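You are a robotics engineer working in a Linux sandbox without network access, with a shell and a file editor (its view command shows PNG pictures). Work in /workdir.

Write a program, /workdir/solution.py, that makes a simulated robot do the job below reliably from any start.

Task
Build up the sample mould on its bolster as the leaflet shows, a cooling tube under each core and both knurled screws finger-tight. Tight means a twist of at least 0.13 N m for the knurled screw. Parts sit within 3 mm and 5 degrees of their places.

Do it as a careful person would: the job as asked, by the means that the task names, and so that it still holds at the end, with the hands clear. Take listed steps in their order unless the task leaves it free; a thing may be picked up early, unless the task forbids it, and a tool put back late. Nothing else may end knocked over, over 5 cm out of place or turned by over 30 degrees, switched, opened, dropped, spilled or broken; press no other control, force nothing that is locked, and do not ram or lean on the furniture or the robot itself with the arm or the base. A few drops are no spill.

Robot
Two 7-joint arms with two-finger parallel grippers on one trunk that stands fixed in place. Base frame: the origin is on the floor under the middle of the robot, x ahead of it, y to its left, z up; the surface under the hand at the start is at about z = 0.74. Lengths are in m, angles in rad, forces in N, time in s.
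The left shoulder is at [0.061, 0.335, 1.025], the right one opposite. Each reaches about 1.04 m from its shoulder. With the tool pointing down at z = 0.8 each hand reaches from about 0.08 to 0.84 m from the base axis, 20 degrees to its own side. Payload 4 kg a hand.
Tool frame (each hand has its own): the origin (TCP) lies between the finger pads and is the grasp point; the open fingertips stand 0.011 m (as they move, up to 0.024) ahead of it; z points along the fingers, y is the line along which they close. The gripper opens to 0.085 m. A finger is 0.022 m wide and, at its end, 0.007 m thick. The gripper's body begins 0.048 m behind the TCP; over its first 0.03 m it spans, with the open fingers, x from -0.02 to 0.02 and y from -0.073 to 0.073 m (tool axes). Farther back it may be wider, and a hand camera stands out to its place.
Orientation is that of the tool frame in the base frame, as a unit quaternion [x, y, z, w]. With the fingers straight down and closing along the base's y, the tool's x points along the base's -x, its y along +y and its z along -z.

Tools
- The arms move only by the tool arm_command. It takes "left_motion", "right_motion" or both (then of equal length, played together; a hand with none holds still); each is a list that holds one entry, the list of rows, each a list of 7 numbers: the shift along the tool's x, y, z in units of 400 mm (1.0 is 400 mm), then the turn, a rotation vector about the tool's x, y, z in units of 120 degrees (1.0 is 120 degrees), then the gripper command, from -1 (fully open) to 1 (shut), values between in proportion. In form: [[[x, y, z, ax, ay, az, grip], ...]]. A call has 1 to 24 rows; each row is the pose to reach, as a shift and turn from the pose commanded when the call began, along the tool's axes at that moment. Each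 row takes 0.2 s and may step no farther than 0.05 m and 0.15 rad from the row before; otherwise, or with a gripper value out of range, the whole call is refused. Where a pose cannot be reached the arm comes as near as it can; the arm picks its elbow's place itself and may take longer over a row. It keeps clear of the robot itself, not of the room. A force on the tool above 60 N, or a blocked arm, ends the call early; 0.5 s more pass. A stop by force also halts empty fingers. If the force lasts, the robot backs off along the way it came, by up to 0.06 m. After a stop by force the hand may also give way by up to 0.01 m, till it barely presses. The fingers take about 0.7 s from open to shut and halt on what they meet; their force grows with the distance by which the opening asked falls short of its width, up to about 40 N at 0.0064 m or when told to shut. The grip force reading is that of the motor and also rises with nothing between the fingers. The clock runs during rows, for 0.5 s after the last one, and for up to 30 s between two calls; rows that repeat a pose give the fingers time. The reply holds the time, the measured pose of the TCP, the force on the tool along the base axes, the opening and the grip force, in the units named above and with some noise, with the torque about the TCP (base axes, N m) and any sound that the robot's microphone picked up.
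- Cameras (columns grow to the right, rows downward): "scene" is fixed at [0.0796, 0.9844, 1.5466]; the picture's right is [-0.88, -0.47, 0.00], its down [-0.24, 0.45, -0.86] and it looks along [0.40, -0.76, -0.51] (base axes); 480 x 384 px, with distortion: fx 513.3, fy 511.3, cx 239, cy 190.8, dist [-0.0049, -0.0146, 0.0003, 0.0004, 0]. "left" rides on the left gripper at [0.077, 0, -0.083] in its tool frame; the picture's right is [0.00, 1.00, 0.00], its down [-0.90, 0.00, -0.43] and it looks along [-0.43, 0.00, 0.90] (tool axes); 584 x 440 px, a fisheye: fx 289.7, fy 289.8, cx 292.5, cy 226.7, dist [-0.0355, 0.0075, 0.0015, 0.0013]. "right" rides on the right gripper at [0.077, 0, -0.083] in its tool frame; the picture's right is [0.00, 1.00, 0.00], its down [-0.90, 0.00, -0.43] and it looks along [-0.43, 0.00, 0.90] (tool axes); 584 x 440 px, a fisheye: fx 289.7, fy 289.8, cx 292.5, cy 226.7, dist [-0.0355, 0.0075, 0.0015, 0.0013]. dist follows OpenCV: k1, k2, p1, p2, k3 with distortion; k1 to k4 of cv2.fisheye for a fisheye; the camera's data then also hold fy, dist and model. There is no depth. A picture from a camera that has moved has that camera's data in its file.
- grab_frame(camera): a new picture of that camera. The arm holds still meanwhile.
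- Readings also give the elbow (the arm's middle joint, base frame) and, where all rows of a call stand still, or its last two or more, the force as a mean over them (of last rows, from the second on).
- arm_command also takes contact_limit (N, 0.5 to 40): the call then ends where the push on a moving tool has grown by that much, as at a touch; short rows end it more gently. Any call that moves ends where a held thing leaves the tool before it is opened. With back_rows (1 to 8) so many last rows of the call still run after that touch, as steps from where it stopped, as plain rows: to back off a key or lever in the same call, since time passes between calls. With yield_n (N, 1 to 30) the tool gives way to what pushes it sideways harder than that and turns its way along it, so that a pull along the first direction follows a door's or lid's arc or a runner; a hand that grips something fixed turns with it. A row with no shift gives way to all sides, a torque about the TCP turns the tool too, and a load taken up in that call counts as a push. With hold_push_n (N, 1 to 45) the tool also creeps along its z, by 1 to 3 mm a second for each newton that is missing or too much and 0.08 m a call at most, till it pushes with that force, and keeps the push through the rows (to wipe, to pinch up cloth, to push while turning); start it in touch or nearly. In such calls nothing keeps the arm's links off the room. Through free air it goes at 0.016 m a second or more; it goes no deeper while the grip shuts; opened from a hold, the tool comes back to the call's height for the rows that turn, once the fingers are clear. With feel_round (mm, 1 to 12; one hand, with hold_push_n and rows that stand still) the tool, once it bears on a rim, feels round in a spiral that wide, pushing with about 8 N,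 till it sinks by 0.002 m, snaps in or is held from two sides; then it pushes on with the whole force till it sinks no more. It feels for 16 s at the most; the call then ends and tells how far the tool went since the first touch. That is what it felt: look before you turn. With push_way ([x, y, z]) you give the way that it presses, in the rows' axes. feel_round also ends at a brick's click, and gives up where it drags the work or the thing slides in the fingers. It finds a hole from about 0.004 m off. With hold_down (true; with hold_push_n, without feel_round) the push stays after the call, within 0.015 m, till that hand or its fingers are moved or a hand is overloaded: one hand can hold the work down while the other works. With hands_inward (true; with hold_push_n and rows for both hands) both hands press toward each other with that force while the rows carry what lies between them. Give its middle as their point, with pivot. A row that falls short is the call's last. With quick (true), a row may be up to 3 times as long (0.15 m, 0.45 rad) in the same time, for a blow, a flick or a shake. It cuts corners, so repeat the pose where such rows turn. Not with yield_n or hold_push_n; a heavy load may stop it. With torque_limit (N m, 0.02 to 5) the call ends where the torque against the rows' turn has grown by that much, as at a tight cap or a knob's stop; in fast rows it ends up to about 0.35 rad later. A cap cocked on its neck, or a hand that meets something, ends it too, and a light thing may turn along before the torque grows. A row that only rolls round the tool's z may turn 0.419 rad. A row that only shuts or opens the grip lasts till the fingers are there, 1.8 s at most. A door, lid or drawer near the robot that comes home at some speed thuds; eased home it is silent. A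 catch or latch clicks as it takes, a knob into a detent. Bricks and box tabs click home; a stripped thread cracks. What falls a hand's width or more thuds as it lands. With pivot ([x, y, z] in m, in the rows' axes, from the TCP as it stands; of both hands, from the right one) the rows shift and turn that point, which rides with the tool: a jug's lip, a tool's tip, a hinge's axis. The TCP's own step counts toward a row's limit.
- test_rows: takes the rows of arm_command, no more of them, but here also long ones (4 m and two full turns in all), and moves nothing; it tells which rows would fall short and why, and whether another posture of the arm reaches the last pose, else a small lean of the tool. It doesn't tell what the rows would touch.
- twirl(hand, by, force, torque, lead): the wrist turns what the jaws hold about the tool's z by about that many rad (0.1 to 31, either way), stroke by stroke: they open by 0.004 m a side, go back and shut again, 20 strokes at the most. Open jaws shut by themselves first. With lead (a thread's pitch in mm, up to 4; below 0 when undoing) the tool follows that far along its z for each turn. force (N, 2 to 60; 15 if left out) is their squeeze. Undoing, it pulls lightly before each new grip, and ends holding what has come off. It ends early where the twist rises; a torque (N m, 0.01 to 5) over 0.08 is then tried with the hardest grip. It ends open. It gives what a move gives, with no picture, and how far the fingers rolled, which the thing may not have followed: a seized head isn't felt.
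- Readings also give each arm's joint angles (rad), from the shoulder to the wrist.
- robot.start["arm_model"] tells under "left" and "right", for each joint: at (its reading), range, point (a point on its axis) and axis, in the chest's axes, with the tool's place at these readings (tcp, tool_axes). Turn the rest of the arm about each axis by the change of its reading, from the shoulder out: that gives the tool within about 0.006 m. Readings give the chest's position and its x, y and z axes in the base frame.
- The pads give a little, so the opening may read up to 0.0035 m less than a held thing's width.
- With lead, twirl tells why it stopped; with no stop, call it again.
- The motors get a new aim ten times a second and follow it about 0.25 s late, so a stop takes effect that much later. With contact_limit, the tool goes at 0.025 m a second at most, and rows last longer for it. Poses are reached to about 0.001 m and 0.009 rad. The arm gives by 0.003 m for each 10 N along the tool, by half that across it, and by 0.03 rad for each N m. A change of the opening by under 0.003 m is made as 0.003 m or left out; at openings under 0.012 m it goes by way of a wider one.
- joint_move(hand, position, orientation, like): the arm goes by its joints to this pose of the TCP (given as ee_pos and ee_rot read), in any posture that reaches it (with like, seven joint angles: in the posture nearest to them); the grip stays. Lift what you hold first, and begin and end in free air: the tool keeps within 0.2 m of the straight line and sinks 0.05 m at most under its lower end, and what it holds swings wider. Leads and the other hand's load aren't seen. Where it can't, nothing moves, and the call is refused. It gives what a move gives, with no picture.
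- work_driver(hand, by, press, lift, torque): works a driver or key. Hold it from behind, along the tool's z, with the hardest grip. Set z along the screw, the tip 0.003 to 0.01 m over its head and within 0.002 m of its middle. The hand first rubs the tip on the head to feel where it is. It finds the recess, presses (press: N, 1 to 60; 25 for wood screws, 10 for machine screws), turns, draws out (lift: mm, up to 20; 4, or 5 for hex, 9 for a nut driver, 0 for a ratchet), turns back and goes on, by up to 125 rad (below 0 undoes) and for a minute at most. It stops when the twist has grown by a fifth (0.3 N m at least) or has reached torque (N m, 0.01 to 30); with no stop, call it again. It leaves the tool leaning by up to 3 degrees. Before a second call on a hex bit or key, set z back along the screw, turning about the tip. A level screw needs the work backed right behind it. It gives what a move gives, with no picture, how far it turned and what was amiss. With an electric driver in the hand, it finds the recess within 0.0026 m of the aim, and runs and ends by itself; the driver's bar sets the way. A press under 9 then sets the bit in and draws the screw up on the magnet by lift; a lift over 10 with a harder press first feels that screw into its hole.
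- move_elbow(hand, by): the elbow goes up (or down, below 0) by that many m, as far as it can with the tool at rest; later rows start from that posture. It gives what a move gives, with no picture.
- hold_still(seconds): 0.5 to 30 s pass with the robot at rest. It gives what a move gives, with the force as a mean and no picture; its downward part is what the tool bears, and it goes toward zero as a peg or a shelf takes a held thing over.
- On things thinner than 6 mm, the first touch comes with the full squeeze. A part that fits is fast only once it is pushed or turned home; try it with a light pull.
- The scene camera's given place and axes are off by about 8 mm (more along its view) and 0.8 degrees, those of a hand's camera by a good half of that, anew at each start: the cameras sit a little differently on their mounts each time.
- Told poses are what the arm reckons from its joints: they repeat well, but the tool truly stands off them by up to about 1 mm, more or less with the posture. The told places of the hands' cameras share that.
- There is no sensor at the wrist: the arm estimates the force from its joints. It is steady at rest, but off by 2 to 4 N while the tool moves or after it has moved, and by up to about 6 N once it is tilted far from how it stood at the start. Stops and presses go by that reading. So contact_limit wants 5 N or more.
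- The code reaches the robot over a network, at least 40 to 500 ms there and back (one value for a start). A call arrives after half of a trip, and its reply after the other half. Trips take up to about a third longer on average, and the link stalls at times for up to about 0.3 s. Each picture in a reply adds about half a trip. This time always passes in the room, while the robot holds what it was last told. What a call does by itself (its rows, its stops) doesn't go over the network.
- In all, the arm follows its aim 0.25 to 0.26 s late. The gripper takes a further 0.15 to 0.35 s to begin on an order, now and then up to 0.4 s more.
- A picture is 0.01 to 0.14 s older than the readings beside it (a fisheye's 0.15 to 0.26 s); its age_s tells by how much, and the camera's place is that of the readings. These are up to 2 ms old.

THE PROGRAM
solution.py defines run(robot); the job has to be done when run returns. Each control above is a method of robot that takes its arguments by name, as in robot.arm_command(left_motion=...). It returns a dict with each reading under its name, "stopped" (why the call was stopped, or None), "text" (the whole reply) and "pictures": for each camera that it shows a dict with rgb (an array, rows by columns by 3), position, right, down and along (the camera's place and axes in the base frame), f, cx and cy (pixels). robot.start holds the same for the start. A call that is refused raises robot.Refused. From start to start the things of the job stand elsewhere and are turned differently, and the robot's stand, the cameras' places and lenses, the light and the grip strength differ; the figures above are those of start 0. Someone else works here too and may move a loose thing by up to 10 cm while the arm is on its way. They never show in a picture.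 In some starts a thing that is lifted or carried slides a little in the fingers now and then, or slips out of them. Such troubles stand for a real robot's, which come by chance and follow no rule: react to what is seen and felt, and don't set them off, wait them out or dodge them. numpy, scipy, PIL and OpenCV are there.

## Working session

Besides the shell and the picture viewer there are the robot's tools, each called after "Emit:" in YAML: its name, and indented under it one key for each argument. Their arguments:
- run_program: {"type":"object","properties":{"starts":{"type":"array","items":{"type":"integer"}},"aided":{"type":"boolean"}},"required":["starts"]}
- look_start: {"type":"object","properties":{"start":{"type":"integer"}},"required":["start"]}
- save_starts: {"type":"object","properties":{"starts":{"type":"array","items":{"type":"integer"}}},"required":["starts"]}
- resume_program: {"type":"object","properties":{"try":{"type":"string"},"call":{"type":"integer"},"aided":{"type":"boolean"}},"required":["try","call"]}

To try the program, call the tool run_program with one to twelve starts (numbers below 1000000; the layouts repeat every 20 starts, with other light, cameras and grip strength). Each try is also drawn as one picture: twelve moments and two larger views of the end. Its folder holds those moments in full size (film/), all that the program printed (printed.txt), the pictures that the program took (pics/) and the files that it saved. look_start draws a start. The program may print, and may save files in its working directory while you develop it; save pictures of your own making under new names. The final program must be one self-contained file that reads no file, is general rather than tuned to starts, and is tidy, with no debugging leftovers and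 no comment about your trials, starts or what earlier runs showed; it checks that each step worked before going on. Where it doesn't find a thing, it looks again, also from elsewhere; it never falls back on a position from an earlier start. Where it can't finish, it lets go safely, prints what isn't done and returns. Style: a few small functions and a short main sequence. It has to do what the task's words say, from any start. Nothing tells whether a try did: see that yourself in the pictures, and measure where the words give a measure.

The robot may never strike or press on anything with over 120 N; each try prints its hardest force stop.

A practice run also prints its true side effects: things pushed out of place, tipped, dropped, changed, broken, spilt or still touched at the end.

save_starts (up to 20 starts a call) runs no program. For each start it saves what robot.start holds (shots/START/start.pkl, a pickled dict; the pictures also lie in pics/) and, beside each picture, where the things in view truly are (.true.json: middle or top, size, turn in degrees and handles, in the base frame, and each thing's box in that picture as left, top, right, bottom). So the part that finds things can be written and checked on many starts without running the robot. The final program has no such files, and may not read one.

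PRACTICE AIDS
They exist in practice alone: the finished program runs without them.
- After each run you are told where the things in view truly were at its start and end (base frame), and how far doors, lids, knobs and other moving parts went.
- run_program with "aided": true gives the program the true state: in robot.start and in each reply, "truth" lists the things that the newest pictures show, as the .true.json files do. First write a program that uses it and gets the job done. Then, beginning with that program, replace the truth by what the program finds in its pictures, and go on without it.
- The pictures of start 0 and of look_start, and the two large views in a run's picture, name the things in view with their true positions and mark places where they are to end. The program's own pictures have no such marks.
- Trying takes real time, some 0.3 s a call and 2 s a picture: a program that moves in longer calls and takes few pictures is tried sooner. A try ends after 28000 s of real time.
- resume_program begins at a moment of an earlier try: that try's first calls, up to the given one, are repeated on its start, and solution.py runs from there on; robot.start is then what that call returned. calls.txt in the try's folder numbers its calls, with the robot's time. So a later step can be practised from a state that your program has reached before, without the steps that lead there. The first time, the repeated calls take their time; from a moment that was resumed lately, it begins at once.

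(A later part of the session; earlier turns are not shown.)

```bash
cd /workdir && ls && cat build.sh && wc -l src/*.py && cat src/p1_model.py
```

```text
ba0.pkl
ba1.py
ba2.py
ba3.py
base.py
build.sh
cal.pkl
cam.py
cand.pkl
dbg.py
dbg2.py
e1.py
e2.py
e3.py
e4.py
e5.py
e6.py
e7.py
ed.py
k1.py
lg.py
pics
prof.py
r1.pkl
r2.pkl
runs
shots
solution.py
src
src_v1
st.py
start0
t1.py
t10.py
t11.py
t12.py
t13.py
t14.py
t15.py
t16.py
t17.py
t18.py
t19.py
t2.py
t20.py
t21.py
t22.py
t23.py
t24.py
t25.py
t26.py
t27.py
t28.py
t29.py
t3.py
t4.py
t5.py
t6.py
t7.py
t8.py
t9.py
util.py
v
#!/bin/bash
cd /workdir; out=solution.py; : > $out
first=1; for f in src/p[0-9]_*.py; do [ $first = 1 ] || printf '\n\n' >> $out; first=0; cat $f >> $out; done
for x in "$@"; do cat src/z_$x.py >> $out; done
python -c "import ast;ast.parse(open('solution.py').read())" && wc -l $out
  239 src/p1_model.py
  209 src/p2_vision.py
   71 src/p3_fit.py
  131 src/p4_arm.py
  155 src/p5_plan.py
  259 src/p6_bench.py
  166 src/p7_task.py
   59 src/x_arm.py
   28 src/x_cal.py
   75 src/x_det.py
   45 src/x_view.py
   34 src/z_data.py
   94 src/z_spy.py
 1565 total
"""Builds up the sample mould on its bolster, in the order of the leaflet.

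The hand cameras are calibrated on the bolster and then survey the bench.  Each part is looked at
again from close by, gripped in a way that clears its neighbours, eased into its seat and checked.
Lengths are in metres and angles in radians; the tables of shapes are in millimetres.
"""
from dataclasses import dataclass, replace
from functools import cache
from itertools import islice, pairwise, product

import cv2
import numpy as np
from scipy import ndimage
from scipy.optimize import least_squares
from scipy.spatial.transform import Rotation

# ------------------------------------------------------------------ shapes

MM = 1e-3
UP = np.array([0., 0., 1.])
TABLE, PLATE, DECK = .74, .752, .792            # heights of bench, base plate and bolster top
BLOCK = np.array([.075, .115])                  # half size of the bolster
BENCH = np.array([[-.225, -.585], [.33, .585]])   # where things may lie, from the bolster's middle
BRASS, COPPER, PALE, DARK = range(4)            # colour classes
SQUARE = np.array([(1, 1), (-1, 1), (-1, -1), (1, -1)])
POCKETS = [(x, y) for x in (.036, -.036) for y in (.046, -.046)]
ROWS = [(.036, 0.), (-.036, 0.)]
KEEPER = np.array([.072, .022])                 # half size of a keeper bar
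KEEPER_HOLES = [(-.046, .0135), (0., .0055), (.046, .0135)]


@dataclass
class Kind:
    title: str
    colour: int
    profile: list       # (radius, height) from the foot up
    bore: float         # radius of the hole in its top
    width: float        # across the place where it is gripped
    tips: float         # height of the fingertips on it when it is upright
    rests: list         # slopes of its axis (degrees) when it lies on its side
    seats: list         # places on the bolster
    rim: float          # height over the bolster top at which its foot first meets a rim
    home: float         # height of its foot over the bolster top when it is seated
    early: float = 0    # how far short of home it is let go, to slide or to be screwed down

    def __post_init__(self):
        for name in ('profile', 'bore', 'width', 'tips', 'rim', 'home', 'early'):
            setattr(self, name, np.array(getattr(self, name)) * MM)
        self.radius, self.height = self.profile.max(0)

    def radius_at(self, height):
        return np.interp(height, self.profile[:, 1], self.profile[:, 0], left=0, right=0)


def pillar(title, r, seat):
    grooves = [(r, h) for h in (44.4, 46.2, 56.4, 58.2, 68.4, 70.2)]
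    profile = [(r, 0), (r, 24), (r + 3, 24), (r + 3, 30), (r, 30), *grooves, (r, 78), (r - 2.5, 88)]
    return Kind(title, PALE, profile, 0, 2 * r, 50, [-3], [seat], 0, -24)


KINDS = {
    'tube': Kind('cooling tube', BRASS, [(5, 0), (5, 14), (6.5, 14), (6.5, 16), (5, 17.5), (5, 49), (4, 50)],
                 3, 10, 29, [-2.5], POCKETS, -12, -24),
    'puller': Kind('sprue puller', COPPER, [(7, 0), (7, 24), (9, 24), (9, 47), (8, 48)],
                   2.7, 18, 29, [0], [(0., 0.)], 0, -24),
    'core': Kind('core', PALE, [(16, 0), (16, 12), (12.7, 12), (12.7, 49), (11, 51)],
                 0, 25.5, 23, [-5], POCKETS, 26, -12),
    'keeper': Kind('keeper bar', DARK, [(22, 0), (22, 12)], 0, 44, 1.5, [], ROWS, 41, 0, 28),
    'screw': Kind('knurled screw', PALE, [(4, 0), (5, 1), (5, 20), (10, 20), (10, 31), (9, 32)],
                  0, 20, 17, [0, 17], ROWS, 12, -8, 6),
    'ring': Kind('stripper ring', COPPER, [(20, 0), (20, 12)], 13.5, 40, 1.5, [], POCKETS, 41, 12),
    'thick': pillar('thick guide pillar', 10, (.048, .096)),
    'thin': pillar('thin guide pillar', 8, (-.048, -.096)),
}


def ramp(x, zero, one):
    return np.clip((x - zero) / (one - zero), 0, 1)


def rot_y(a):
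    c, s = np.cos(a), np.sin(a)
    return np.array([[c, 0, s], [0, 1, 0], [-s, 0, c]])


def rot_z(a):
    c, s = np.cos(a), np.sin(a)
    return np.array([[c, -s, 0], [s, c, 0], [0, 0, 1]])


def turned(vector):
    return Rotation.from_rotvec(vector).as_matrix()


def turn_of(R):
    return Rotation.from_matrix(R).as_rotvec()


def unit(v):
    return v / (np.linalg.norm(v, axis=-1, keepdims=True) + 1e-12)


def bearing(v):
    return np.arctan2(v[1], v[0])


def placed(pose, xy, z):
    """Points given in the flat frame pose = (x, y, yaw), at height z, in the base frame."""
    xy = np.asarray(xy, float) @ rot_z(pose[2])[:2, :2].T + pose[:2]
    return np.concatenate([xy, np.full(xy.shape[:-1] + (1,), z)], -1)


def box_distance(x, y, half_x, half_y):
    a, b = abs(x) - half_x, abs(y) - half_y
    return np.sqrt(np.maximum(a, 0) ** 2 + np.maximum(b, 0) ** 2) + np.minimum(np.maximum(a, b), 0)


@dataclass
class Pose:
    p: np.ndarray
    R: np.ndarray

    def __matmul__(self, other):
        return Pose(self.p + self.R @ other.p, self.R @ other.R)

    def inverse(self):
        return Pose(-self.R.T @ self.p, self.R.T)

    def apply(self, points):
        return points @ self.R.T + self.p

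    def raised(self, dz):
        return Pose(self.p + dz * UP, self.R)


@dataclass(eq=False)
class Part:
    """The pose's origin is the middle of the foot, its z the axis, its x along a keeper bar."""
    name: str
    pose: Pose

    @property
    def kind(self):
        return KINDS[self.name]

    @property
    def axis(self):
        return self.pose.R[:, 2]

    @property
    def lying(self):
        return bool(self.axis[2] < .9)

    @property
    def middle(self):
        return self.at(self.kind.height / 2)

    @property
    def bottom(self):
        return self.hull()[:, 2].min()

    def at(self, height):
        return self.pose.p + height * self.axis

    def hull(self):
        """Points all round the part."""
        if self.name == 'keeper':
            return self.pose.apply(np.vstack([placed((0, 0, 0), KEEPER * SQUARE, h) for h in (0, self.kind.height)]))
        return self.pose.apply(np.array([(r * np.cos(a), r * np.sin(a), h)
                                         for r, h in self.kind.profile for a in np.arange(8) * np.pi / 4]))

    def raised(self, dz):
        return Part(self.name, self.pose.raised(dz))

    def nudged(self, twist):
        """The part shifted and turned about its middle by the two halves of the twist."""
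        R = turned(twist[3:]) @ self.pose.R
        return Part(self.name, Pose(self.middle + twist[:3] - R[:, 2] * self.kind.height / 2, R))

    def solids(self):
        """Rounded boxes that stand on the floor: x, y, yaw, half x, half y, rounding, top."""
        if self.name == 'keeper':
            return [(*self.pose.p[:2], bearing(self.pose.R[:, 0]), *KEEPER, 0, self.at(self.kind.height)[2])]
        out = []
        for (r0, h0), (r1, h1) in pairwise(self.kind.profile):
            r, middle = max(r0, r1), self.at((h0 + h1) / 2)
            if h1 - h0 > 1.5 * MM and self.lying:
                out.append((*middle[:2], bearing(self.axis), (h1 - h0) / 2, r, 0, middle[2] + r))
            elif h1 - h0 > 1.5 * MM:
                out.append((*middle[:2], 0, 0, 0, r, self.at(h1 + MM)[2]))
        return out


def standing(name, xy, yaw=0., floor=TABLE):
    return Part(name, Pose(np.array([*xy[:2], floor]), rot_z(yaw)))


def lying(name, xy, yaw, slope=0., floor=TABLE):
    """A part on its side with its middle over xy and its top end toward yaw."""
    kind = KINDS[name]
    r, h = kind.profile.T
    R = rot_z(yaw + np.pi) @ rot_y(slope - np.pi / 2)
    z = floor + np.max(r * np.cos(slope) - (h - kind.height / 2) * np.sin(slope))
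    return Part(name, Pose(np.array([*xy[:2], z]) - R[:, 2] * kind.height / 2, R))


def bolster_solids(pose):
    """The block, its base plate, the bolt heads and the hose nipples."""
    boxes = [((0, 0), *BLOCK, 0, DECK), ((0, 0), .076, .145, 0, PLATE)]
    boxes += [((x, y), 0, 0, .0095, PLATE + .009) for x in (.046, -.046) for y in (.13, -.13)]
    boxes += [((-.084, y), .009, .007, 0, PLATE + .02) for y in (.085, -.085)]
    return [(*placed(pose, xy, 0)[:2], pose[2], *size) for xy, *size in boxes]


def leaflet_hull(pose):
    return np.vstack([placed(pose, [(x, .212), (x, -.212)], z) for x, z in ((0, TABLE), (.14, 1.01), (.2, TABLE))])


def leaflet_solids(pose):
    """The leaning leaflet as a flight of steps; pose is the middle of its lower edge."""
    return [(*placed(pose, (.11 + x / 2, 0), 0)[:2], pose[2], .11 - x / 2, .212, 0, TABLE + 1.9 * x + .012)
            for x in np.arange(0, .138, .006)]


def distances(points, solids, upward=1.):
    """Signed distances of the points (columns) to the solids (rows); height counts 'upward' times."""
    x, y, yaw, half_x, half_y, rounding, top = np.reshape(solids, (-1, 7)).T[..., None]
    dx, dy, c, s = points[:, 0] - x, points[:, 1] - y, np.cos(yaw), np.sin(yaw)
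    side = box_distance(c * dx + s * dy, c * dy - s * dx, half_x, half_y) - rounding
    return box_distance(side + 1, (points[:, 2] - top) * upward + 1, 1, 1)


def near(solids, point, reach):
    """Those of the solids that stand within reach of the point, seen from above."""
    return np.array(solids)[distances(np.array([[*point[:2], TABLE]]), solids)[:, 0] < reach]


def floor_under(solids, point):
    return near(solids, point, 0)[:, 6].max(initial=TABLE)
```

```bash
cd /workdir && cat src/p2*.py src/p3*.py
```

```text
# ------------------------------------------------------------------ seeing

CELL = .0015        # grid of the maps of the bench
SPAN = 24           # pixels searched to either side of an edge


def sample(image, uv):
    flat = np.float32(uv).reshape(-1, uv.shape[-2], 2)
    return cv2.remap(image, flat, None, cv2.INTER_LINEAR).reshape(uv.shape[:-1] + image.shape[2:])


def grid(low, high, step, z):
    x, y = np.meshgrid(np.arange(low[0], high[0], step), np.arange(low[1], high[1], step), indexing='ij')
    return np.stack([x, y, np.full_like(x, z)], -1)


class View:
    """A picture of a hand camera; mount corrects its told pose (shift and turn, camera axes)."""

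    def __init__(self, picture, mount=np.zeros(6), fingers_open=True):
        self.rgb = np.float32(picture['rgb'])
        axes = np.array([picture['right'], picture['down'], picture['along']]).T
        self.told = Pose(np.array(picture['position']), Rotation.from_matrix(axes).as_matrix())
        self.focal = np.array([picture['f'], picture['fy']])
        self.centre = np.array([picture['cx'], picture['cy']])
        self.dist = picture['dist']
        self.remount(mount)
        v, u = np.indices(self.rgb.shape[:2]) - self.centre[::-1, None, None]
        between_fingers = fingers_open & (abs(u) < 80) & (v < 175)
        self.clear = np.float32(((v < 40) | between_fingers) & (np.hypot(u, v) < 292))

    def remount(self, mount):
        self.pose = self.told @ Pose(mount[:3], turned(mount[3:6]))
        return self

    def project(self, points):
        q = (points - self.pose.p) @ self.pose.R
        r = np.hypot(q[..., 0], q[..., 1]) + 1e-12
        angle = np.arctan2(r, q[..., 2])
        bent = angle * np.polyval([*self.dist[::-1], 1], angle * angle)
        return q[..., :2] * (bent / r)[..., None] * self.focal + self.centre

    def normals(self, points, tangents):
        """Unit vectors in the picture across the edges that run along the tangents."""
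        return unit(self.project(points + MM * tangents) - self.project(points))[:, ::-1] * [1, -1]

    def cover(self, corners):
        """Mask of the convex body with these corners."""
        share = np.linspace(0, 1, 12 if len(corners) <= 8 else 1)[:, None, None, None]
        points = (corners[:, None] * share + corners * (1 - share)).reshape(-1, 3)
        points = points[(points - self.pose.p) @ self.pose.R[:, 2] > .01]
        mask = np.zeros(self.clear.shape, np.uint8)
        if len(points) > 2:
            cv2.fillConvexPoly(mask, cv2.convexHull(np.int32(self.project(points))), 1)
        return cv2.dilate(mask, np.ones((3, 3)))

    def classify(self, bolster):
        """Colour classes, judged against the green of the bench, and where they can be told."""
        log = np.log(cv2.GaussianBlur(self.rgb, (0, 0), .6) + 8)
        tint = np.dstack([log[..., 0] - log[..., 1], log[..., 2] - log[..., 1], log[..., 1]])
        bench = grid(*(BENCH * .95 + bolster[:2]), .005, TABLE)
        uv = self.project(bench)
        seen = sample(tint, uv)[(sample(self.clear, uv) > .99) & (np.linalg.norm(bench - self.pose.p, axis=-1) < .5)]
        green = seen[seen[:, 0] < -.14]
        red, blue, light = np.moveaxis(tint - (np.median(green, 0) if len(green) else [-.3, -.11, 5]), -1, 0)
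        grey = ramp(red, .1, .22) * ramp(blue, -.04, .04) * ramp(blue, .34, .26)
        warm, hue = ramp(red, .04, .16) * ramp(blue, -.04, -.16), np.degrees(np.arctan2(red, -blue))
        self.classes = np.float32(np.dstack([warm * ramp(hue, 65, 55), warm * ramp(hue, 42, 52),
                                             grey * ramp(light, -.3, -.05), grey * ramp(light, -.1, -.25)]))
        bare = 1 - self.cover(np.vstack([placed(bolster, BLOCK * SQUARE, z) for z in (PLATE, DECK)]))
        self.telling = np.float32(self.clear * np.maximum(bare, warm))
        return self

    def ignore(self, hulls):
        """Leaves out of the maps what lies behind these convex bodies."""
        for corners in hulls:
            self.telling *= 1 - self.cover(corners)
        return self


def spot_bolster(views):
    """Rough pose of the bolster from its pattern of holes, and how well that fits (0 to 1)."""
    holes = [(*KINDS[name].seats[0], KINDS[name].profile[0, 0], 1) for name in ('puller', 'thick', 'thin')]
    holes += [(*xy, .0055, 1) for xy in ROWS] + [(*xy, .0165, .5) for xy in POCKETS]
    area, patch = grid((.15, -.55), (1., .55), .003, DECK), grid((-.069, -.108), (.07, .109), .003, 0)
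    best = 0., None
    for view in views:
        image = sample(np.log(view.rgb[..., ::2].mean(-1) + 10), view.project(area))
        for yaw in np.radians(np.arange(-30, 31, 3)):
            u, v, _ = np.moveaxis(patch @ rot_z(yaw), -1, 0)
            pattern = -sum(depth * ramp(np.hypot(u - x, v - y), r + .002, r - .002) for x, y, r, depth in holes)
            score = cv2.matchTemplate(image, np.float32(pattern), cv2.TM_CCOEFF_NORMED)
            at = np.unravel_index(score.argmax(), score.shape)
            if score[at] > best[0]:
                best = score[at], np.r_[(area[at] - patch[0, 0])[:2], yaw]
    return best


def trace_outline(view, bolster, reach):
    """Points of the bolster's upper edge, where they show within reach pixels, and their normals."""
    corners = BLOCK * SQUARE
    sides = np.roll(corners, -1, 0) - corners
    xy = (corners[:, None] + np.linspace(.05, .95, 24)[:, None] * sides[:, None]).reshape(-1, 2)
    points = placed(bolster, xy, DECK)
    normals = -view.normals(points, placed([0, 0, bolster[2]], np.repeat(sides, 24, 0), 0))
    steps = np.arange(-reach - 2, reach + 2.1, .25)
    lines = view.project(points)[:, None] + steps[:, None] * normals[:, None]
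    fall = -4 * ndimage.gaussian_filter1d(sample(view.rgb[..., ::2].min(-1), lines), 3, order=1)
    peak = fall[:, 8:-8].argmax(1) + 8
    a, b, c = (fall[np.arange(len(xy)), peak + k] for k in (-2, 0, 2))
    offset = steps[peak] + .25 * np.clip((a - c) / (a - 2 * b + c - 1e-6), -2, 2)
    good = (b > 6) & (sample(view.clear, lines).min(1) > .99)
    return xy[good], (view.project(points) + offset[:, None] * normals)[good], normals[good]


def calibrate(views, bolster):
    """A camera's mount error and the bolster's pose from views of it, with the misfit in pixels."""
    def misfit(x):
        errors = [np.sum((view.remount(x).project(placed(x[6:9], xy, DECK)) - uv) * normals, 1) + bloom
                  for view, (xy, uv, normals), bloom in zip(views, traces, x[9:])]
        return np.concatenate(errors + [x[:3] / .01, x[3:6] / .03, x[9:] * 2])

    x = np.r_[np.zeros(6), bolster, np.zeros(len(views))]
    for reach in (14, 6, 3, 2):
        traces = [trace_outline(view.remount(x), x[6:9], reach) for view in views]
        x = least_squares(misfit, x, loss='cauchy', f_scale=reach / 6, x_scale='jac').x
    return x[:6], x[6:9], np.median(abs(misfit(x)))


def level_map(views, low, high, z):
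    """What the views agree to see at height z: the grid, and one map for each colour class."""
    points = grid(low, high, CELL, z)
    total, weight = np.zeros((*points.shape[:2], 4), np.float32), np.zeros(points.shape[:2], np.float32)
    for view in views:
        off = np.hypot(*np.moveaxis(points - view.pose.p, -1, 0)[:2]) / (1.3 * (view.pose.p[2] - z))
        for window in ndimage.find_objects(np.uint8(off < 1)):
            uv = view.project(points[window])
            share = np.float32(sample(view.telling, uv) * ramp(off[window], 1, .5))
            total[window] += sample(view.classes, uv) * share[..., None]
            weight[window] += share
    return points, cv2.split(total / (weight[..., None] + .05))


def match_shape(points, image, shape, size, yaws, least):
    """Places (score, x, y, yaw) where the map is full inside a shape and empty just around it."""
    half = int(size / CELL) + 6
    cells = (np.moveaxis(np.indices((2 * half + 1,) * 2), 0, -1) - half) * CELL
    best, turn = np.full(image.shape, -1, np.float32), np.zeros(image.shape)
    for yaw in np.radians(yaws):
        d = shape(*np.moveaxis(cells @ rot_z(yaw)[:2, :2], -1, 0))
        inner, outer = ramp(d, 0, -CELL), ramp(d, 0, CELL) * ramp(d, .005 + CELL, .005)
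        kernel = np.float32(inner / inner.sum() - outer / outer.sum())
        score = cv2.filter2D(image, -1, kernel, borderType=cv2.BORDER_CONSTANT)
        turn[score > best] = yaw
        best = np.maximum(best, score)
    peaks = (best > least) & (best == cv2.dilate(best, np.ones((9, 9))))
    return sorted(zip(best[peaks], *points[peaks].T[:2], turn[peaks]), reverse=True)


def spot_leaflet(views, bolster):
    """Pose of the middle of the leaflet's lower edge, or None."""
    points, maps = level_map(views, bolster[:2] + (.05, -.45), bolster[:2] + (.42, .45), TABLE)
    found = match_shape(points, maps[PALE], lambda x, y: np.where(x > .01, 1, box_distance(x - .1, y, .11, .21)),
                        .215, range(-30, 31, 2), .5)
    return np.r_[placed(found[0][1:], (-.01, 0), 0)[:2], found[0][3]] if found else None


def spot_racks(views, low, high):
    """Solids of the wooden racks: the warm patches that are broader than any part."""
    points, maps = level_map(views, low, high, TABLE + .02)
    disc = cv2.getStructuringElement(cv2.MORPH_ELLIPSE, (19, 19))
    wood = cv2.morphologyEx(np.uint8(ndimage.binary_fill_holes(np.maximum(maps[BRASS], maps[COPPER]) > .5)), cv2.MORPH_OPEN, disc)
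    racks = []
    for outline in cv2.findContours(wood, cv2.RETR_EXTERNAL, cv2.CHAIN_APPROX_NONE)[0]:
        centre, size, angle = cv2.minAreaRect(outline[:, 0, ::-1].copy())
        half = (np.array(size) + 1) * CELL / 2
        if half.max() > .06:
            racks.append((*(points[0, 0, :2] + np.array(centre) * CELL), np.radians(angle), *half, 0, TABLE + .021))
    return racks


def plan_shape(name, on_side):
    """Signed distance to the outline of a part as it shows from above."""
    kind = KINDS[name]
    if name == 'keeper':
        return lambda x, y: np.max([box_distance(x, y, *KEEPER)] + [r - np.hypot(x - c, y) for c, r in KEEPER_HOLES], 0)
    if on_side:
        shown = .8 if kind.colour == PALE else 1        # the flanks of bright steel mirror the bench
        return lambda x, y: np.maximum(abs(y) - shown * kind.radius_at(x + kind.height / 2), abs(x) - kind.height / 2)
    outer, inner = kind.radius_at(kind.height - MM), kind.bore if name == 'ring' else -1
    return lambda x, y: np.maximum(np.hypot(x, y) - outer, inner - np.hypot(x, y))


def spot_parts(views, low, high, names):
    """Guesses (score, part), best first, at upright and lying parts of these kinds."""
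    levels = {z: level_map(views, low, high, TABLE + z) for z in (.01, .024, .05, .088)}
    guesses = []
    for name in names:
        kind = KINDS[name]
        ways = [(False, TABLE, kind.height, range(0, 180, 4) if name == 'keeper' else [0])] * (name != 'screw')
        ways += [(True, floor, kind.radius, range(0, 360, 12)) for floor in (TABLE, PLATE) if kind.rests]
        for on_side, floor, height, yaws in ways:
            points, maps = levels[min(levels, key=lambda z: abs(TABLE + z - floor - height))]
            size = .076 if name == 'keeper' else max(kind.radius, kind.height / 2 * on_side)
            for score, *xy, yaw in match_shape(points, maps[kind.colour], plan_shape(name, on_side), size, yaws, .33):
                guesses.append((score, lying(name, xy, yaw, floor=floor) if on_side else standing(name, xy, yaw)))
    return sorted(guesses, key=lambda guess: -guess[0])


def inside(part, points):
    """Which points, given in the part's own frame, lie in its metal."""
    x, y, z = np.moveaxis(points, -1, 0)
    kind, r = part.kind, np.hypot(x, y)
    if part.name in ('keeper', 'ring'):
        return (plan_shape(part.name, False)(x, y) < -.2 * MM) & (z > 0) & (z < kind.height)
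    return r < kind.radius_at(z) - .2 * MM


def edge_curves(part, eye):
    """The part's rims, and its flanks as seen from the eye, as rows of points in its own frame."""
    kind = part.kind
    if part.name == 'keeper':
        rims = [(x, r, h) for x, r in KEEPER_HOLES for h in (0, kind.height)]
        lines = [line for h in (0, kind.height) for line in pairwise(placed((0, 0, 0), KEEPER * SQUARE[[*range(4), 0]], h))]
    else:
        rims = [(0, r, h) for r, h in kind.profile] + [(0, kind.bore, h) for h in (0, kind.height) if kind.bore]
        lines = [(rot_z(a) @ (r0, 0, h0), rot_z(a) @ (r1, 0, h1))
                 for (r0, h0), (r1, h1) in pairwise(kind.profile) if h1 - h0 > 3 * MM
                 for a in bearing(eye) + np.arccos(min(1, r0 / np.hypot(*eye[:2]))) * np.array([1, -1])]
    curves = [np.linspace(a, b, int(np.linalg.norm(b - a) / .002) + 3)[1:-1] for a, b in lines]
    for x, r, h in rims:
        a = np.arange(0, 2 * np.pi, .0015 / r)
        curves.append(np.column_stack([x + r * np.cos(a), r * np.sin(a), np.full_like(a, h)]))
    return curves


def visible_edges(part, view, solids):
    """Points of the part's edges that neither it nor the solids hide, and their normals in the view."""
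    eye = part.pose.inverse().apply(view.pose.p)
    curves = edge_curves(part, eye)
    points, tangents = np.vstack(curves), unit(np.vstack([np.gradient(c, axis=0) for c in curves]))
    rays = points + np.arange(.001, .09, .0015)[:, None, None] * unit(eye - points)
    far = part.pose.apply(rays[::3].reshape(-1, 3))
    hidden = (distances(far, near(solids, part.middle, .12)) < -MM).reshape(-1, len(points))
    points, tangents = part.pose.apply(points), tangents @ part.pose.R.T
    shown = ~inside(part, rays).any(0) & ~hidden.any(0) & (sample(view.clear, view.project(points[None]))[0] > .99)
    return points[shown], view.normals(points[shown], tangents[shown])


def edge_strengths(view, points, normals):
    """How sharply the colour changes along each normal, in half pixels from -SPAN to SPAN."""
    lines = view.project(points)[:, None] + np.arange(-SPAN, SPAN + .1, .5)[:, None] * normals[:, None]
    change = ndimage.gaussian_filter1d(np.log(sample(view.rgb, lines) + 20), 1.6, axis=1, order=1)
    change = np.linalg.norm(3 * change - 2.1 * change.mean(-1, keepdims=True), axis=-1)     # hue counts more than shade
    return change / (change + .05)


def fit_edges(part, views, solids, reach, level=False):
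    """The part moved, within about reach, onto its edges in the views; and their strength in each."""
    turns = [UP] * (part.lying or part.name == 'keeper') + [part.pose.R[:, 1]] * (part.lying and not level)
    lever = max(part.kind.height / 2, KEEPER[0] * (part.name == 'keeper'))
    twists = np.vstack([np.eye(2 if level else 3, 6)] + [np.r_[0, 0, 0, axis / lever] for axis in turns])
    scatter = np.random.default_rng(0).normal(size=(500, len(twists)))
    for spread in reach / np.array([2, 4, 12]):
        edges = [visible_edges(part, view, solids) for view in views]
        if min(len(points) for points, _ in edges) < 10:
            return part, np.zeros(len(views))
        strength = np.vstack([edge_strengths(view, *edge) for view, edge in zip(views, edges)])
        gains = np.hstack([[np.sum((view.project(p + MM * (t[:3] + np.cross(t[3:], p - part.middle))) - view.project(p)) * n, 1)
                            for t in twists] for view, (p, n) in zip(views, edges)]) / MM
        blurred = ndimage.gaussian_filter1d(strength, spread * abs(gains[:2]).mean(), axis=1)
        best = np.zeros(len(twists))
        for shrink in (1, .5, .25, .12):
            tries = best + scatter * spread * shrink
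            at = np.clip(np.rint(2 * (tries @ gains + SPAN)), 0, 4 * SPAN).astype(int)
            best = tries[np.argsort(blurred[np.arange(len(blurred)), at].sum(1))[-8:]].mean(0)
        part = part.nudged(best @ twists)
    owner = np.repeat(range(len(views)), [len(points) for points, _ in edges])
    at = np.clip(np.rint(2 * (best @ gains + SPAN)), 0, 4 * SPAN).astype(int)
    return part, ndimage.mean(strength[np.arange(len(at)), at], owner, range(len(views)))
```

```bash
cd /workdir && cat src/p3*.py src/p4*.py src/p5*.py
```

```text
def inside(part, points):
    """Which points, given in the part's own frame, lie in its metal."""
    x, y, z = np.moveaxis(points, -1, 0)
    kind, r = part.kind, np.hypot(x, y)
    if part.name in ('keeper', 'ring'):
        return (plan_shape(part.name, False)(x, y) < -.2 * MM) & (z > 0) & (z < kind.height)
    return r < kind.radius_at(z) - .2 * MM


def edge_curves(part, eye):
    """The part's rims, and its flanks as seen from the eye, as rows of points in its own frame."""
    kind = part.kind
    if part.name == 'keeper':
        rims = [(x, r, h) for x, r in KEEPER_HOLES for h in (0, kind.height)]
        lines = [line for h in (0, kind.height) for line in pairwise(placed((0, 0, 0), KEEPER * SQUARE[[*range(4), 0]], h))]
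    else:
        rims = [(0, r, h) for r, h in kind.profile] + [(0, kind.bore, h) for h in (0, kind.height) if kind.bore]
        lines = [(rot_z(a) @ (r0, 0, h0), rot_z(a) @ (r1, 0, h1))
                 for (r0, h0), (r1, h1) in pairwise(kind.profile) if h1 - h0 > 3 * MM
                 for a in bearing(eye) + np.arccos(min(1, r0 / np.hypot(*eye[:2]))) * np.array([1, -1])]
    curves = [np.linspace(a, b, int(np.linalg.norm(b - a) / .002) + 3)[1:-1] for a, b in lines]
    for x, r, h in rims:
        a = np.arange(0, 2 * np.pi, .0015 / r)
        curves.append(np.column_stack([x + r * np.cos(a), r * np.sin(a), np.full_like(a, h)]))
    return curves


def visible_edges(part, view, solids):
    """Points of the part's edges that neither it nor the solids hide, and their normals in the view."""
    eye = part.pose.inverse().apply(view.pose.p)
    curves = edge_curves(part, eye)
    points, tangents = np.vstack(curves), unit(np.vstack([np.gradient(c, axis=0) for c in curves]))
    rays = points + np.arange(.001, .09, .0015)[:, None, None] * unit(eye - points)
    far = part.pose.apply(rays[::3].reshape(-1, 3))
    hidden = (distances(far, near(solids, part.middle, .12)) < -MM).reshape(-1, len(points))
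    points, tangents = part.pose.apply(points), tangents @ part.pose.R.T
    shown = ~inside(part, rays).any(0) & ~hidden.any(0) & (sample(view.clear, view.project(points[None]))[0] > .99)
    return points[shown], view.normals(points[shown], tangents[shown])


def edge_strengths(view, points, normals):
    """How sharply the colour changes along each normal, in half pixels from -SPAN to SPAN."""
    lines = view.project(points)[:, None] + np.arange(-SPAN, SPAN + .1, .5)[:, None] * normals[:, None]
    change = ndimage.gaussian_filter1d(np.log(sample(view.rgb, lines) + 20), 1.6, axis=1, order=1)
    change = np.linalg.norm(3 * change - 2.1 * change.mean(-1, keepdims=True), axis=-1)     # hue counts more than shade
    return change / (change + .05)


def fit_edges(part, views, solids, reach, level=False):
    """The part moved, within about reach, onto its edges in the views; and their strength in each."""
    turns = [UP] * (part.lying or part.name == 'keeper') + [part.pose.R[:, 1]] * (part.lying and not level)
    lever = max(part.kind.height / 2, KEEPER[0] * (part.name == 'keeper'))
    twists = np.vstack([np.eye(2 if level else 3, 6)] + [np.r_[0, 0, 0, axis / lever] for axis in turns])
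    scatter = np.random.default_rng(0).normal(size=(500, len(twists)))
    for spread in reach / np.array([2, 4, 12]):
        edges = [visible_edges(part, view, solids) for view in views]
        if min(len(points) for points, _ in edges) < 10:
            return part, np.zeros(len(views))
        strength = np.vstack([edge_strengths(view, *edge) for view, edge in zip(views, edges)])
        gains = np.hstack([[np.sum((view.project(p + MM * (t[:3] + np.cross(t[3:], p - part.middle))) - view.project(p)) * n, 1)
                            for t in twists] for view, (p, n) in zip(views, edges)]) / MM
        blurred = ndimage.gaussian_filter1d(strength, spread * abs(gains[:2]).mean(), axis=1)
        best = np.zeros(len(twists))
        for shrink in (1, .5, .25, .12):
            tries = best + scatter * spread * shrink
            at = np.clip(np.rint(2 * (tries @ gains + SPAN)), 0, 4 * SPAN).astype(int)
            best = tries[np.argsort(blurred[np.arange(len(blurred)), at].sum(1))[-8:]].mean(0)
        part = part.nudged(best @ twists)
    owner = np.repeat(range(len(views)), [len(points) for points, _ in edges])
    at = np.clip(np.rint(2 * (best @ gains + SPAN)), 0, 4 * SPAN).astype(int)
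    return part, ndimage.mean(strength[np.arange(len(at)), at], owner, range(len(views)))
# ------------------------------------------------------------------ the arms

UPPER, FORE, HAND = .4208, .3143, .3095         # links, from the shoulder to the TCP
LIMITS = np.array([3.05, 2.19, 3.05, 2.53, 3.05, 2.04, 3.05])
LENS = np.array([.077, 0, -.083])
OPEN, PAD = .085, .011                          # widest opening, half width of a finger


class Trouble(Exception):
    """A step did not go as planned."""


class Refusal(Trouble):
    """The robot would not do a move."""


def facing(heading, tilt=0.):
    """Tool axes: fingers down, camera toward the heading, and the fingers leaning that way by tilt."""
    return rot_z(heading) @ rot_y(-tilt) @ np.diag([1., -1, -1])


def fingertip(opening):
    """How far the fingertips stand ahead of the TCP."""
    return np.sqrt(.0575 ** 2 - (.037 - (OPEN - opening) / 2) ** 2) - .033


@cache
def hand_shape(width, opening):
    """Points all over the hand, in the tool frame, as its fingers go between two openings."""
    inner, outer, tip = width / 2 / MM, opening / 2 / MM, fingertip(min(width, opening)) / MM
    boxes = [(5, -11, 11, inner, outer + 7.7, tip - 7, tip), (6, -11, 11, inner, outer + 13.5, tip - 39, tip - 7),
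             (10, -15, 15, inner, outer + 33, tip - 50, tip - 39), (12, -20, 20, inner, outer + 42, -48, tip - 50),
             (12, -20, 20, 0, 75, -95, -48), (12, -55, -32, 0, 17, -117, -78),
             (12, 40, 98, 0, 25, -112, -78), (12, 37, 82, 0, 45, -155, -135)]
    half = [rot_z(a) @ (40 if z > -200 else 47, 0, z) for z in range(-95, -310, -16) for a in np.linspace(0, np.pi, 9)]
    for step, *ends in boxes:
        ends = np.reshape(ends, (3, 2))
        points = np.array(list(product(*[np.linspace(a, b, int((b - a) / step) + 2) for a, b in ends])))
        half.extend(points[np.isclose(points[..., None], ends).any((1, 2))])
    return np.vstack([half, np.multiply(half, (1, -1, 1))]) * MM


class Arm:
    def __init__(self, robot, side):
        self.robot, self.side, self.sign = robot, side, 1 if side == 'left' else -1
        self.shoulder = np.array([.06, .33 * self.sign, 1.025])
        self.senses = np.array([-self.sign, 1, self.sign, 1, self.sign, 1, self.sign])
        self.mount, self.bias = np.zeros(6), np.zeros(3)     # errors of its camera and of its reckoning
        self.opening, self.load = OPEN, None
        self.read(robot.start)

    def read(self, reply):
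        """Takes in the readings of a reply, and tells why the call was stopped, if it was."""
        position, rotation, self.joints, self.width = (
            np.array(reply[f'{self.side}_{key}']) for key in ('ee_pos', 'ee_rot', 'joint angles', 'grip_width'))
        self.pose = Pose(position, Rotation.from_quat(rotation).as_matrix())
        return reply['stopped']

    def call(self, tool, **arguments):
        try:
            return self.read(getattr(self.robot, tool)(**arguments))
        except self.robot.Refused as refusal:
            raise Refusal(refusal) from None

    def azimuth(self, point):
        return bearing(point - self.shoulder)

    def posture(self, pose):
        """Joint angles, with the elbow up, that put the tool there; None if it is out of reach."""
        wrist = pose.p - HAND * pose.R[:, 2] - self.shoulder
        d = np.linalg.norm(wrist)
        if not .25 < d < .73:
            return None
        bend = np.arccos((d * d - UPPER ** 2 - FORE ** 2) / (2 * UPPER * FORE))
        lean = np.arccos(wrist[2] / d) - np.arccos((UPPER ** 2 + d * d - FORE ** 2) / (2 * UPPER * d))
        M = (rot_z(bearing(wrist)) @ rot_y(lean + bend)).T @ pose.R @ rot_z(np.pi)
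        side = 1 if M[0, 2] > 0 else -1
        roll, pitch = bearing(side * M[:, 2]), side * np.arccos(np.clip(M[2, 2], -1, 1))
        spin = bearing(((rot_z(roll) @ rot_y(pitch)).T @ M)[:, 0])
        joints = np.array([bearing(wrist), lean, 0, bend, roll, pitch, spin])
        return joints * self.senses if (abs(joints) < LIMITS - .06).all() else None

    def forward(self, joints):
        a = joints * self.senses
        upper = rot_z(a[0]) @ rot_y(a[1])
        fore = upper @ rot_z(a[2]) @ rot_y(a[3])
        hand = fore @ rot_z(a[4]) @ rot_y(a[5]) @ rot_z(a[6] + np.pi)
        return Pose(self.shoulder + UPPER * upper[:, 2] + FORE * fore[:, 2] + HAND * hand[:, 2], hand)

    def strain(self, pose):
        """How awkward it is for this arm to work at the pose and to rise from it."""
        postures = [self.posture(pose), self.posture(pose.raised(.12))]
        if any(joints is None for joints in postures):
            return np.inf
        swing, _, _, bend, _, pitch, spin = np.transpose(postures)
        return (.015 * spin[0] ** 2 + .1 * ramp(swing[0], .3, 1.3) + .3 * ramp(bend.min(), .7, .2)
                + .3 * ramp(abs(pitch).min(), .4, 0))

    def shape(self):
        """Points all over the hand and what it holds, in the tool frame."""
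        if self.load is None:
            return hand_shape(self.opening, self.opening)
        return np.vstack([hand_shape(float(self.width), float(self.width)), self.load.hull()])

    def jump(self, pose):
        """Goes to the pose by the joints."""
        return self.call('joint_move', hand=self.side, position=pose.p.tolist(), like=self.posture(pose).tolist(),
                         orientation=Rotation.from_matrix(pose.R).as_quat().tolist())

    def follow(self, poses, **options):
        """Goes through the poses, one a row, unless it is stopped."""
        for first in range(0, len(poses), 24):
            moves = [self.pose.inverse() @ pose for pose in poses[first:first + 24]]
            rows = [[*move.p / .4, *turn_of(move.R) / np.radians(120), 1 - 2 * self.opening / OPEN] for move in moves]
            if stopped := self.call('arm_command', **{self.side + '_motion': [np.array(rows).tolist()]}, **options):
                return stopped

    def slide(self, pose, step=.02, **options):
        """Goes to the pose in a straight line, in rows of about that step."""
        move = self.pose.inverse() @ pose
        count = int(np.clip(np.linalg.norm(move.p) / step + 1, 1, 24))
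        return self.follow([self.pose @ Pose(move.p * share, turned(turn_of(move.R) * share))
                            for share in np.arange(1, count + 1) / count], **options)

    def grip(self, opening):
        self.opening = float(opening)
        self.slide(self.pose)

    def look(self):
        self.call('hold_still', seconds=.5)
        return View(self.robot.grab_frame(camera=self.side)['pictures'][self.side], self.mount)
# ------------------------------------------------------------------ planning

SPARE = .0015                       # between a fingertip and what the part rests on
APPROACH, RELEASE = .01, .007       # how much wider than a part the fingers are before and after
FLOOR = (0, 0, 0, 2, 2, 0, TABLE)


@dataclass
class Move:
    cost: float
    arm: Arm
    part: Part
    goal: Part
    width: float
    pick: Pose
    place: Pose

    @property
    def seats(self):
        return bool(self.goal.bottom > TABLE + .02)


def clearances(points, solids, upward=3):
    """How near the points come to each of the solids close by; height counts 'upward' times."""
    close = solids[distances(points[::11], solids).min(1) < .045]
    gaps = [distances(points[points[:, 2] < solid[6] + .018 / upward], solid, upward).min(initial=1) for solid in close]
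    return np.array(gaps + [1.])


def easiest(arm, poses, shape, solids, budget):
    """Cost and index of the tool pose that is best to reach and keeps the hand clearest."""
    best, strains = (budget, None), [arm.strain(pose) for pose in poses]
    solids = near(solids, poses[0].p, .4)
    for i in np.argsort(strains):
        if strains[i] >= best[0] - .05:
            break
        gaps = clearances(poses[i].apply(shape), solids)
        cost = strains[i] + np.linalg.norm(np.exp(-gaps / .0025))
        if cost < best[0] and gaps.min() > .5 * MM:
            best = cost, i
    return best


def hold(part, R, tip, width):
    """Pose of the tool in the part's frame, from its axes and the place of its fingertips."""
    if part.lying:
        corners = placed((0, 0, 0), SQUARE * (PAD, width / 2 + APPROACH), 0) @ R.T + (0, *tip[1:])
        tip = (tip[0] + (part.bottom + SPARE - part.pose.apply(corners)[:, 2].min()) / part.pose.R[2, 0], *tip[1:])
    return Pose(tip - R[:, 2] * fingertip(width), R)


def axial_holds(part):
    """Holds from the top end, which leave the foot free: drawback, tool axes, fingertips, width."""
    kind, tilts, offsets = part.kind, (0, 12, -12, 24, -24, 36), (0, 4, -4, 7, -7)
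    if part.name == 'keeper':
        offsets += (14, -14, 22, -22)
    elif part.lying:
        tilts, offsets = (-32, -26, -38, -20, -44, -14), (0, 3)
    for tilt, offset in product(tilts, offsets):
        R = facing(0, np.radians(tilt))
        yield (.004 * abs(tilt - tilts[0]) + .03 * (abs(offset) - offsets[0]), R,
               (offset * MM, 0, kind.tips + PAD * abs(R[2, 0])), float(kind.width))


def flank_holds(part):
    """Holds on a lying part from above, across it or by its two ends."""
    kind, middle = part.kind, part.kind.height / 2
    for tilt, turn in product((0, 15, -15, 30, -30), np.arange(4) * np.pi / 2):
        R = facing(0, -np.pi / 2) @ rot_z(turn) @ rot_y(np.radians(tilt))
        if abs(R[1, 1]) > .5:
            for along in np.linspace(-.004, kind.height + .004, 9):
                width = 2 * kind.radius_at(along + np.linspace(-.009, .009, 19)).max()
                yield .004 * abs(tilt) + 15 * abs(along - middle) + 30 * (2 * kind.radius - width), R, (0, 0, along), width
        elif kind.height < OPEN - APPROACH:
            for offset in (0, .005, -.005, .009, -.009):
                yield .4 + .004 * abs(tilt) + 30 * abs(offset), R, (0, offset, middle), float(kind.height)


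def spins(part):
    """The poses in which the part looks the same."""
    count = 1 if part.lying else 2 if part.name == 'keeper' else 24
    return [Part(part.name, Pose(part.pose.p, part.pose.R @ rot_z(2 * np.pi * k / count))) for k in range(count)]


def best_move(arms, part, goals, solids):
    """The best way for one of the arms to bring the part to one of the goals, or None."""
    if not goals:
        return None
    ways = sorted(flank_holds(part) if goals[0].lying else axial_holds(part), key=lambda way: way[0])
    parts, goals = spins(part), [spin for goal in goals for spin in spins(goal)]
    best, bound = None, 9.
    for (drawback, R, tip, width), arm in product(ways, arms):
        if drawback >= bound - .05:
            break
        grasp = hold(part, R, tip, width)
        picks, places = ([spin.pose @ grasp for spin in group] for group in (parts, goals))
        first, i = easiest(arm, picks, hand_shape(width, width + APPROACH), solids, bound - drawback)
        if i is not None:
            second, k = easiest(arm, places, hand_shape(width, width + RELEASE), solids, bound - drawback - first)
            if k is not None:
                bound = drawback + first + second
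                best = Move(bound, arm, part, goals[k], width, picks[i], places[k])
    return best


def free_spots(bench, part):
    """A few roomy places on the bench, within easy reach, to which the part may be moved."""
    points = grid(*(BENCH * .8 + bench.bolster[:2]), .02, TABLE).reshape(-1, 3)
    room = distances(points, bench.solids(part)[1:]).min(0)
    reach = np.hypot(points[:, 0] - .06, abs(points[:, 1]) - .33)
    way = np.linalg.norm(points - part.middle, axis=1)
    merit = np.minimum(room, .08) - .3 * abs(reach - .58) - .03 * way - (points[:, 1] * part.middle[1] < 0) * .02
    spots = []
    for point in points[np.argsort(-merit)]:
        if len(spots) < 4 and all(np.linalg.norm(point - spot) > .07 for spot in spots):
            spots.append(point)
    return spots


def stops(bench, part):
    """Poses on free spots for the part: upright if it is so, or else with its top toward an arm."""
    if not part.lying:
        return [standing(part.name, xy) for xy in free_spots(bench, part)]
    slope = min(np.radians(part.kind.rests), key=lambda slope: abs(np.sin(slope) - part.axis[2]))
    return [lying(part.name, xy, bench.arm_beside(xy).azimuth(xy) + np.pi + turn, slope)
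            for xy in free_spots(bench, part) for turn in (.4, -.4)]


def move_toward(bench, part, seat, solids):
    """The move that brings the part to the seat, or else to a place and pose from which it can get there."""
    def onward(start):
        if start.lying and start.name != 'screw':
            return best_move(bench.arms, start, [standing(start.name, xy) for xy in free_spots(bench, part)], solids)
        return best_move(bench.arms, start, [seat.raised(seat.kind.early)], solids)

    return onward(part) or best_move(bench.arms, part, list(islice(filter(onward, stops(bench, part)), 3)), solids)


def move_aside(bench, other, part):
    """The move that takes another part well away from this one."""
    goals = [stop for stop in stops(bench, other) if np.linalg.norm(stop.middle - part.middle) > .15]
    return best_move(bench.arms, other, goals, bench.solids(other))


def plan(bench, seat, seen):
    """The best move toward filling the seat, rather with a part seen from close by; else one that makes room."""
    wanted = [part for part in bench.loose if part.name == seat.name]
    moves = filter(None, (move_toward(bench, part, seat, bench.solids(part)) for part in wanted))
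    if move := min(moves, key=lambda move: move.cost - 2 * move.seats - .5 * (move.part in seen), default=None):
        return move
    gaps = {(other, part): distances(part.hull(), other.solids()).min()
            for other, part in product(bench.loose, wanted) if other is not part}
    neighbours = sorted((pair for pair in gaps if gaps[pair] < .08), key=gaps.get)
    neighbours.sort(key=lambda pair: not move_toward(bench, pair[1], seat, bench.solids(*pair)))
    return next(filter(None, (move_aside(bench, *pair) for pair in neighbours)), None)
```

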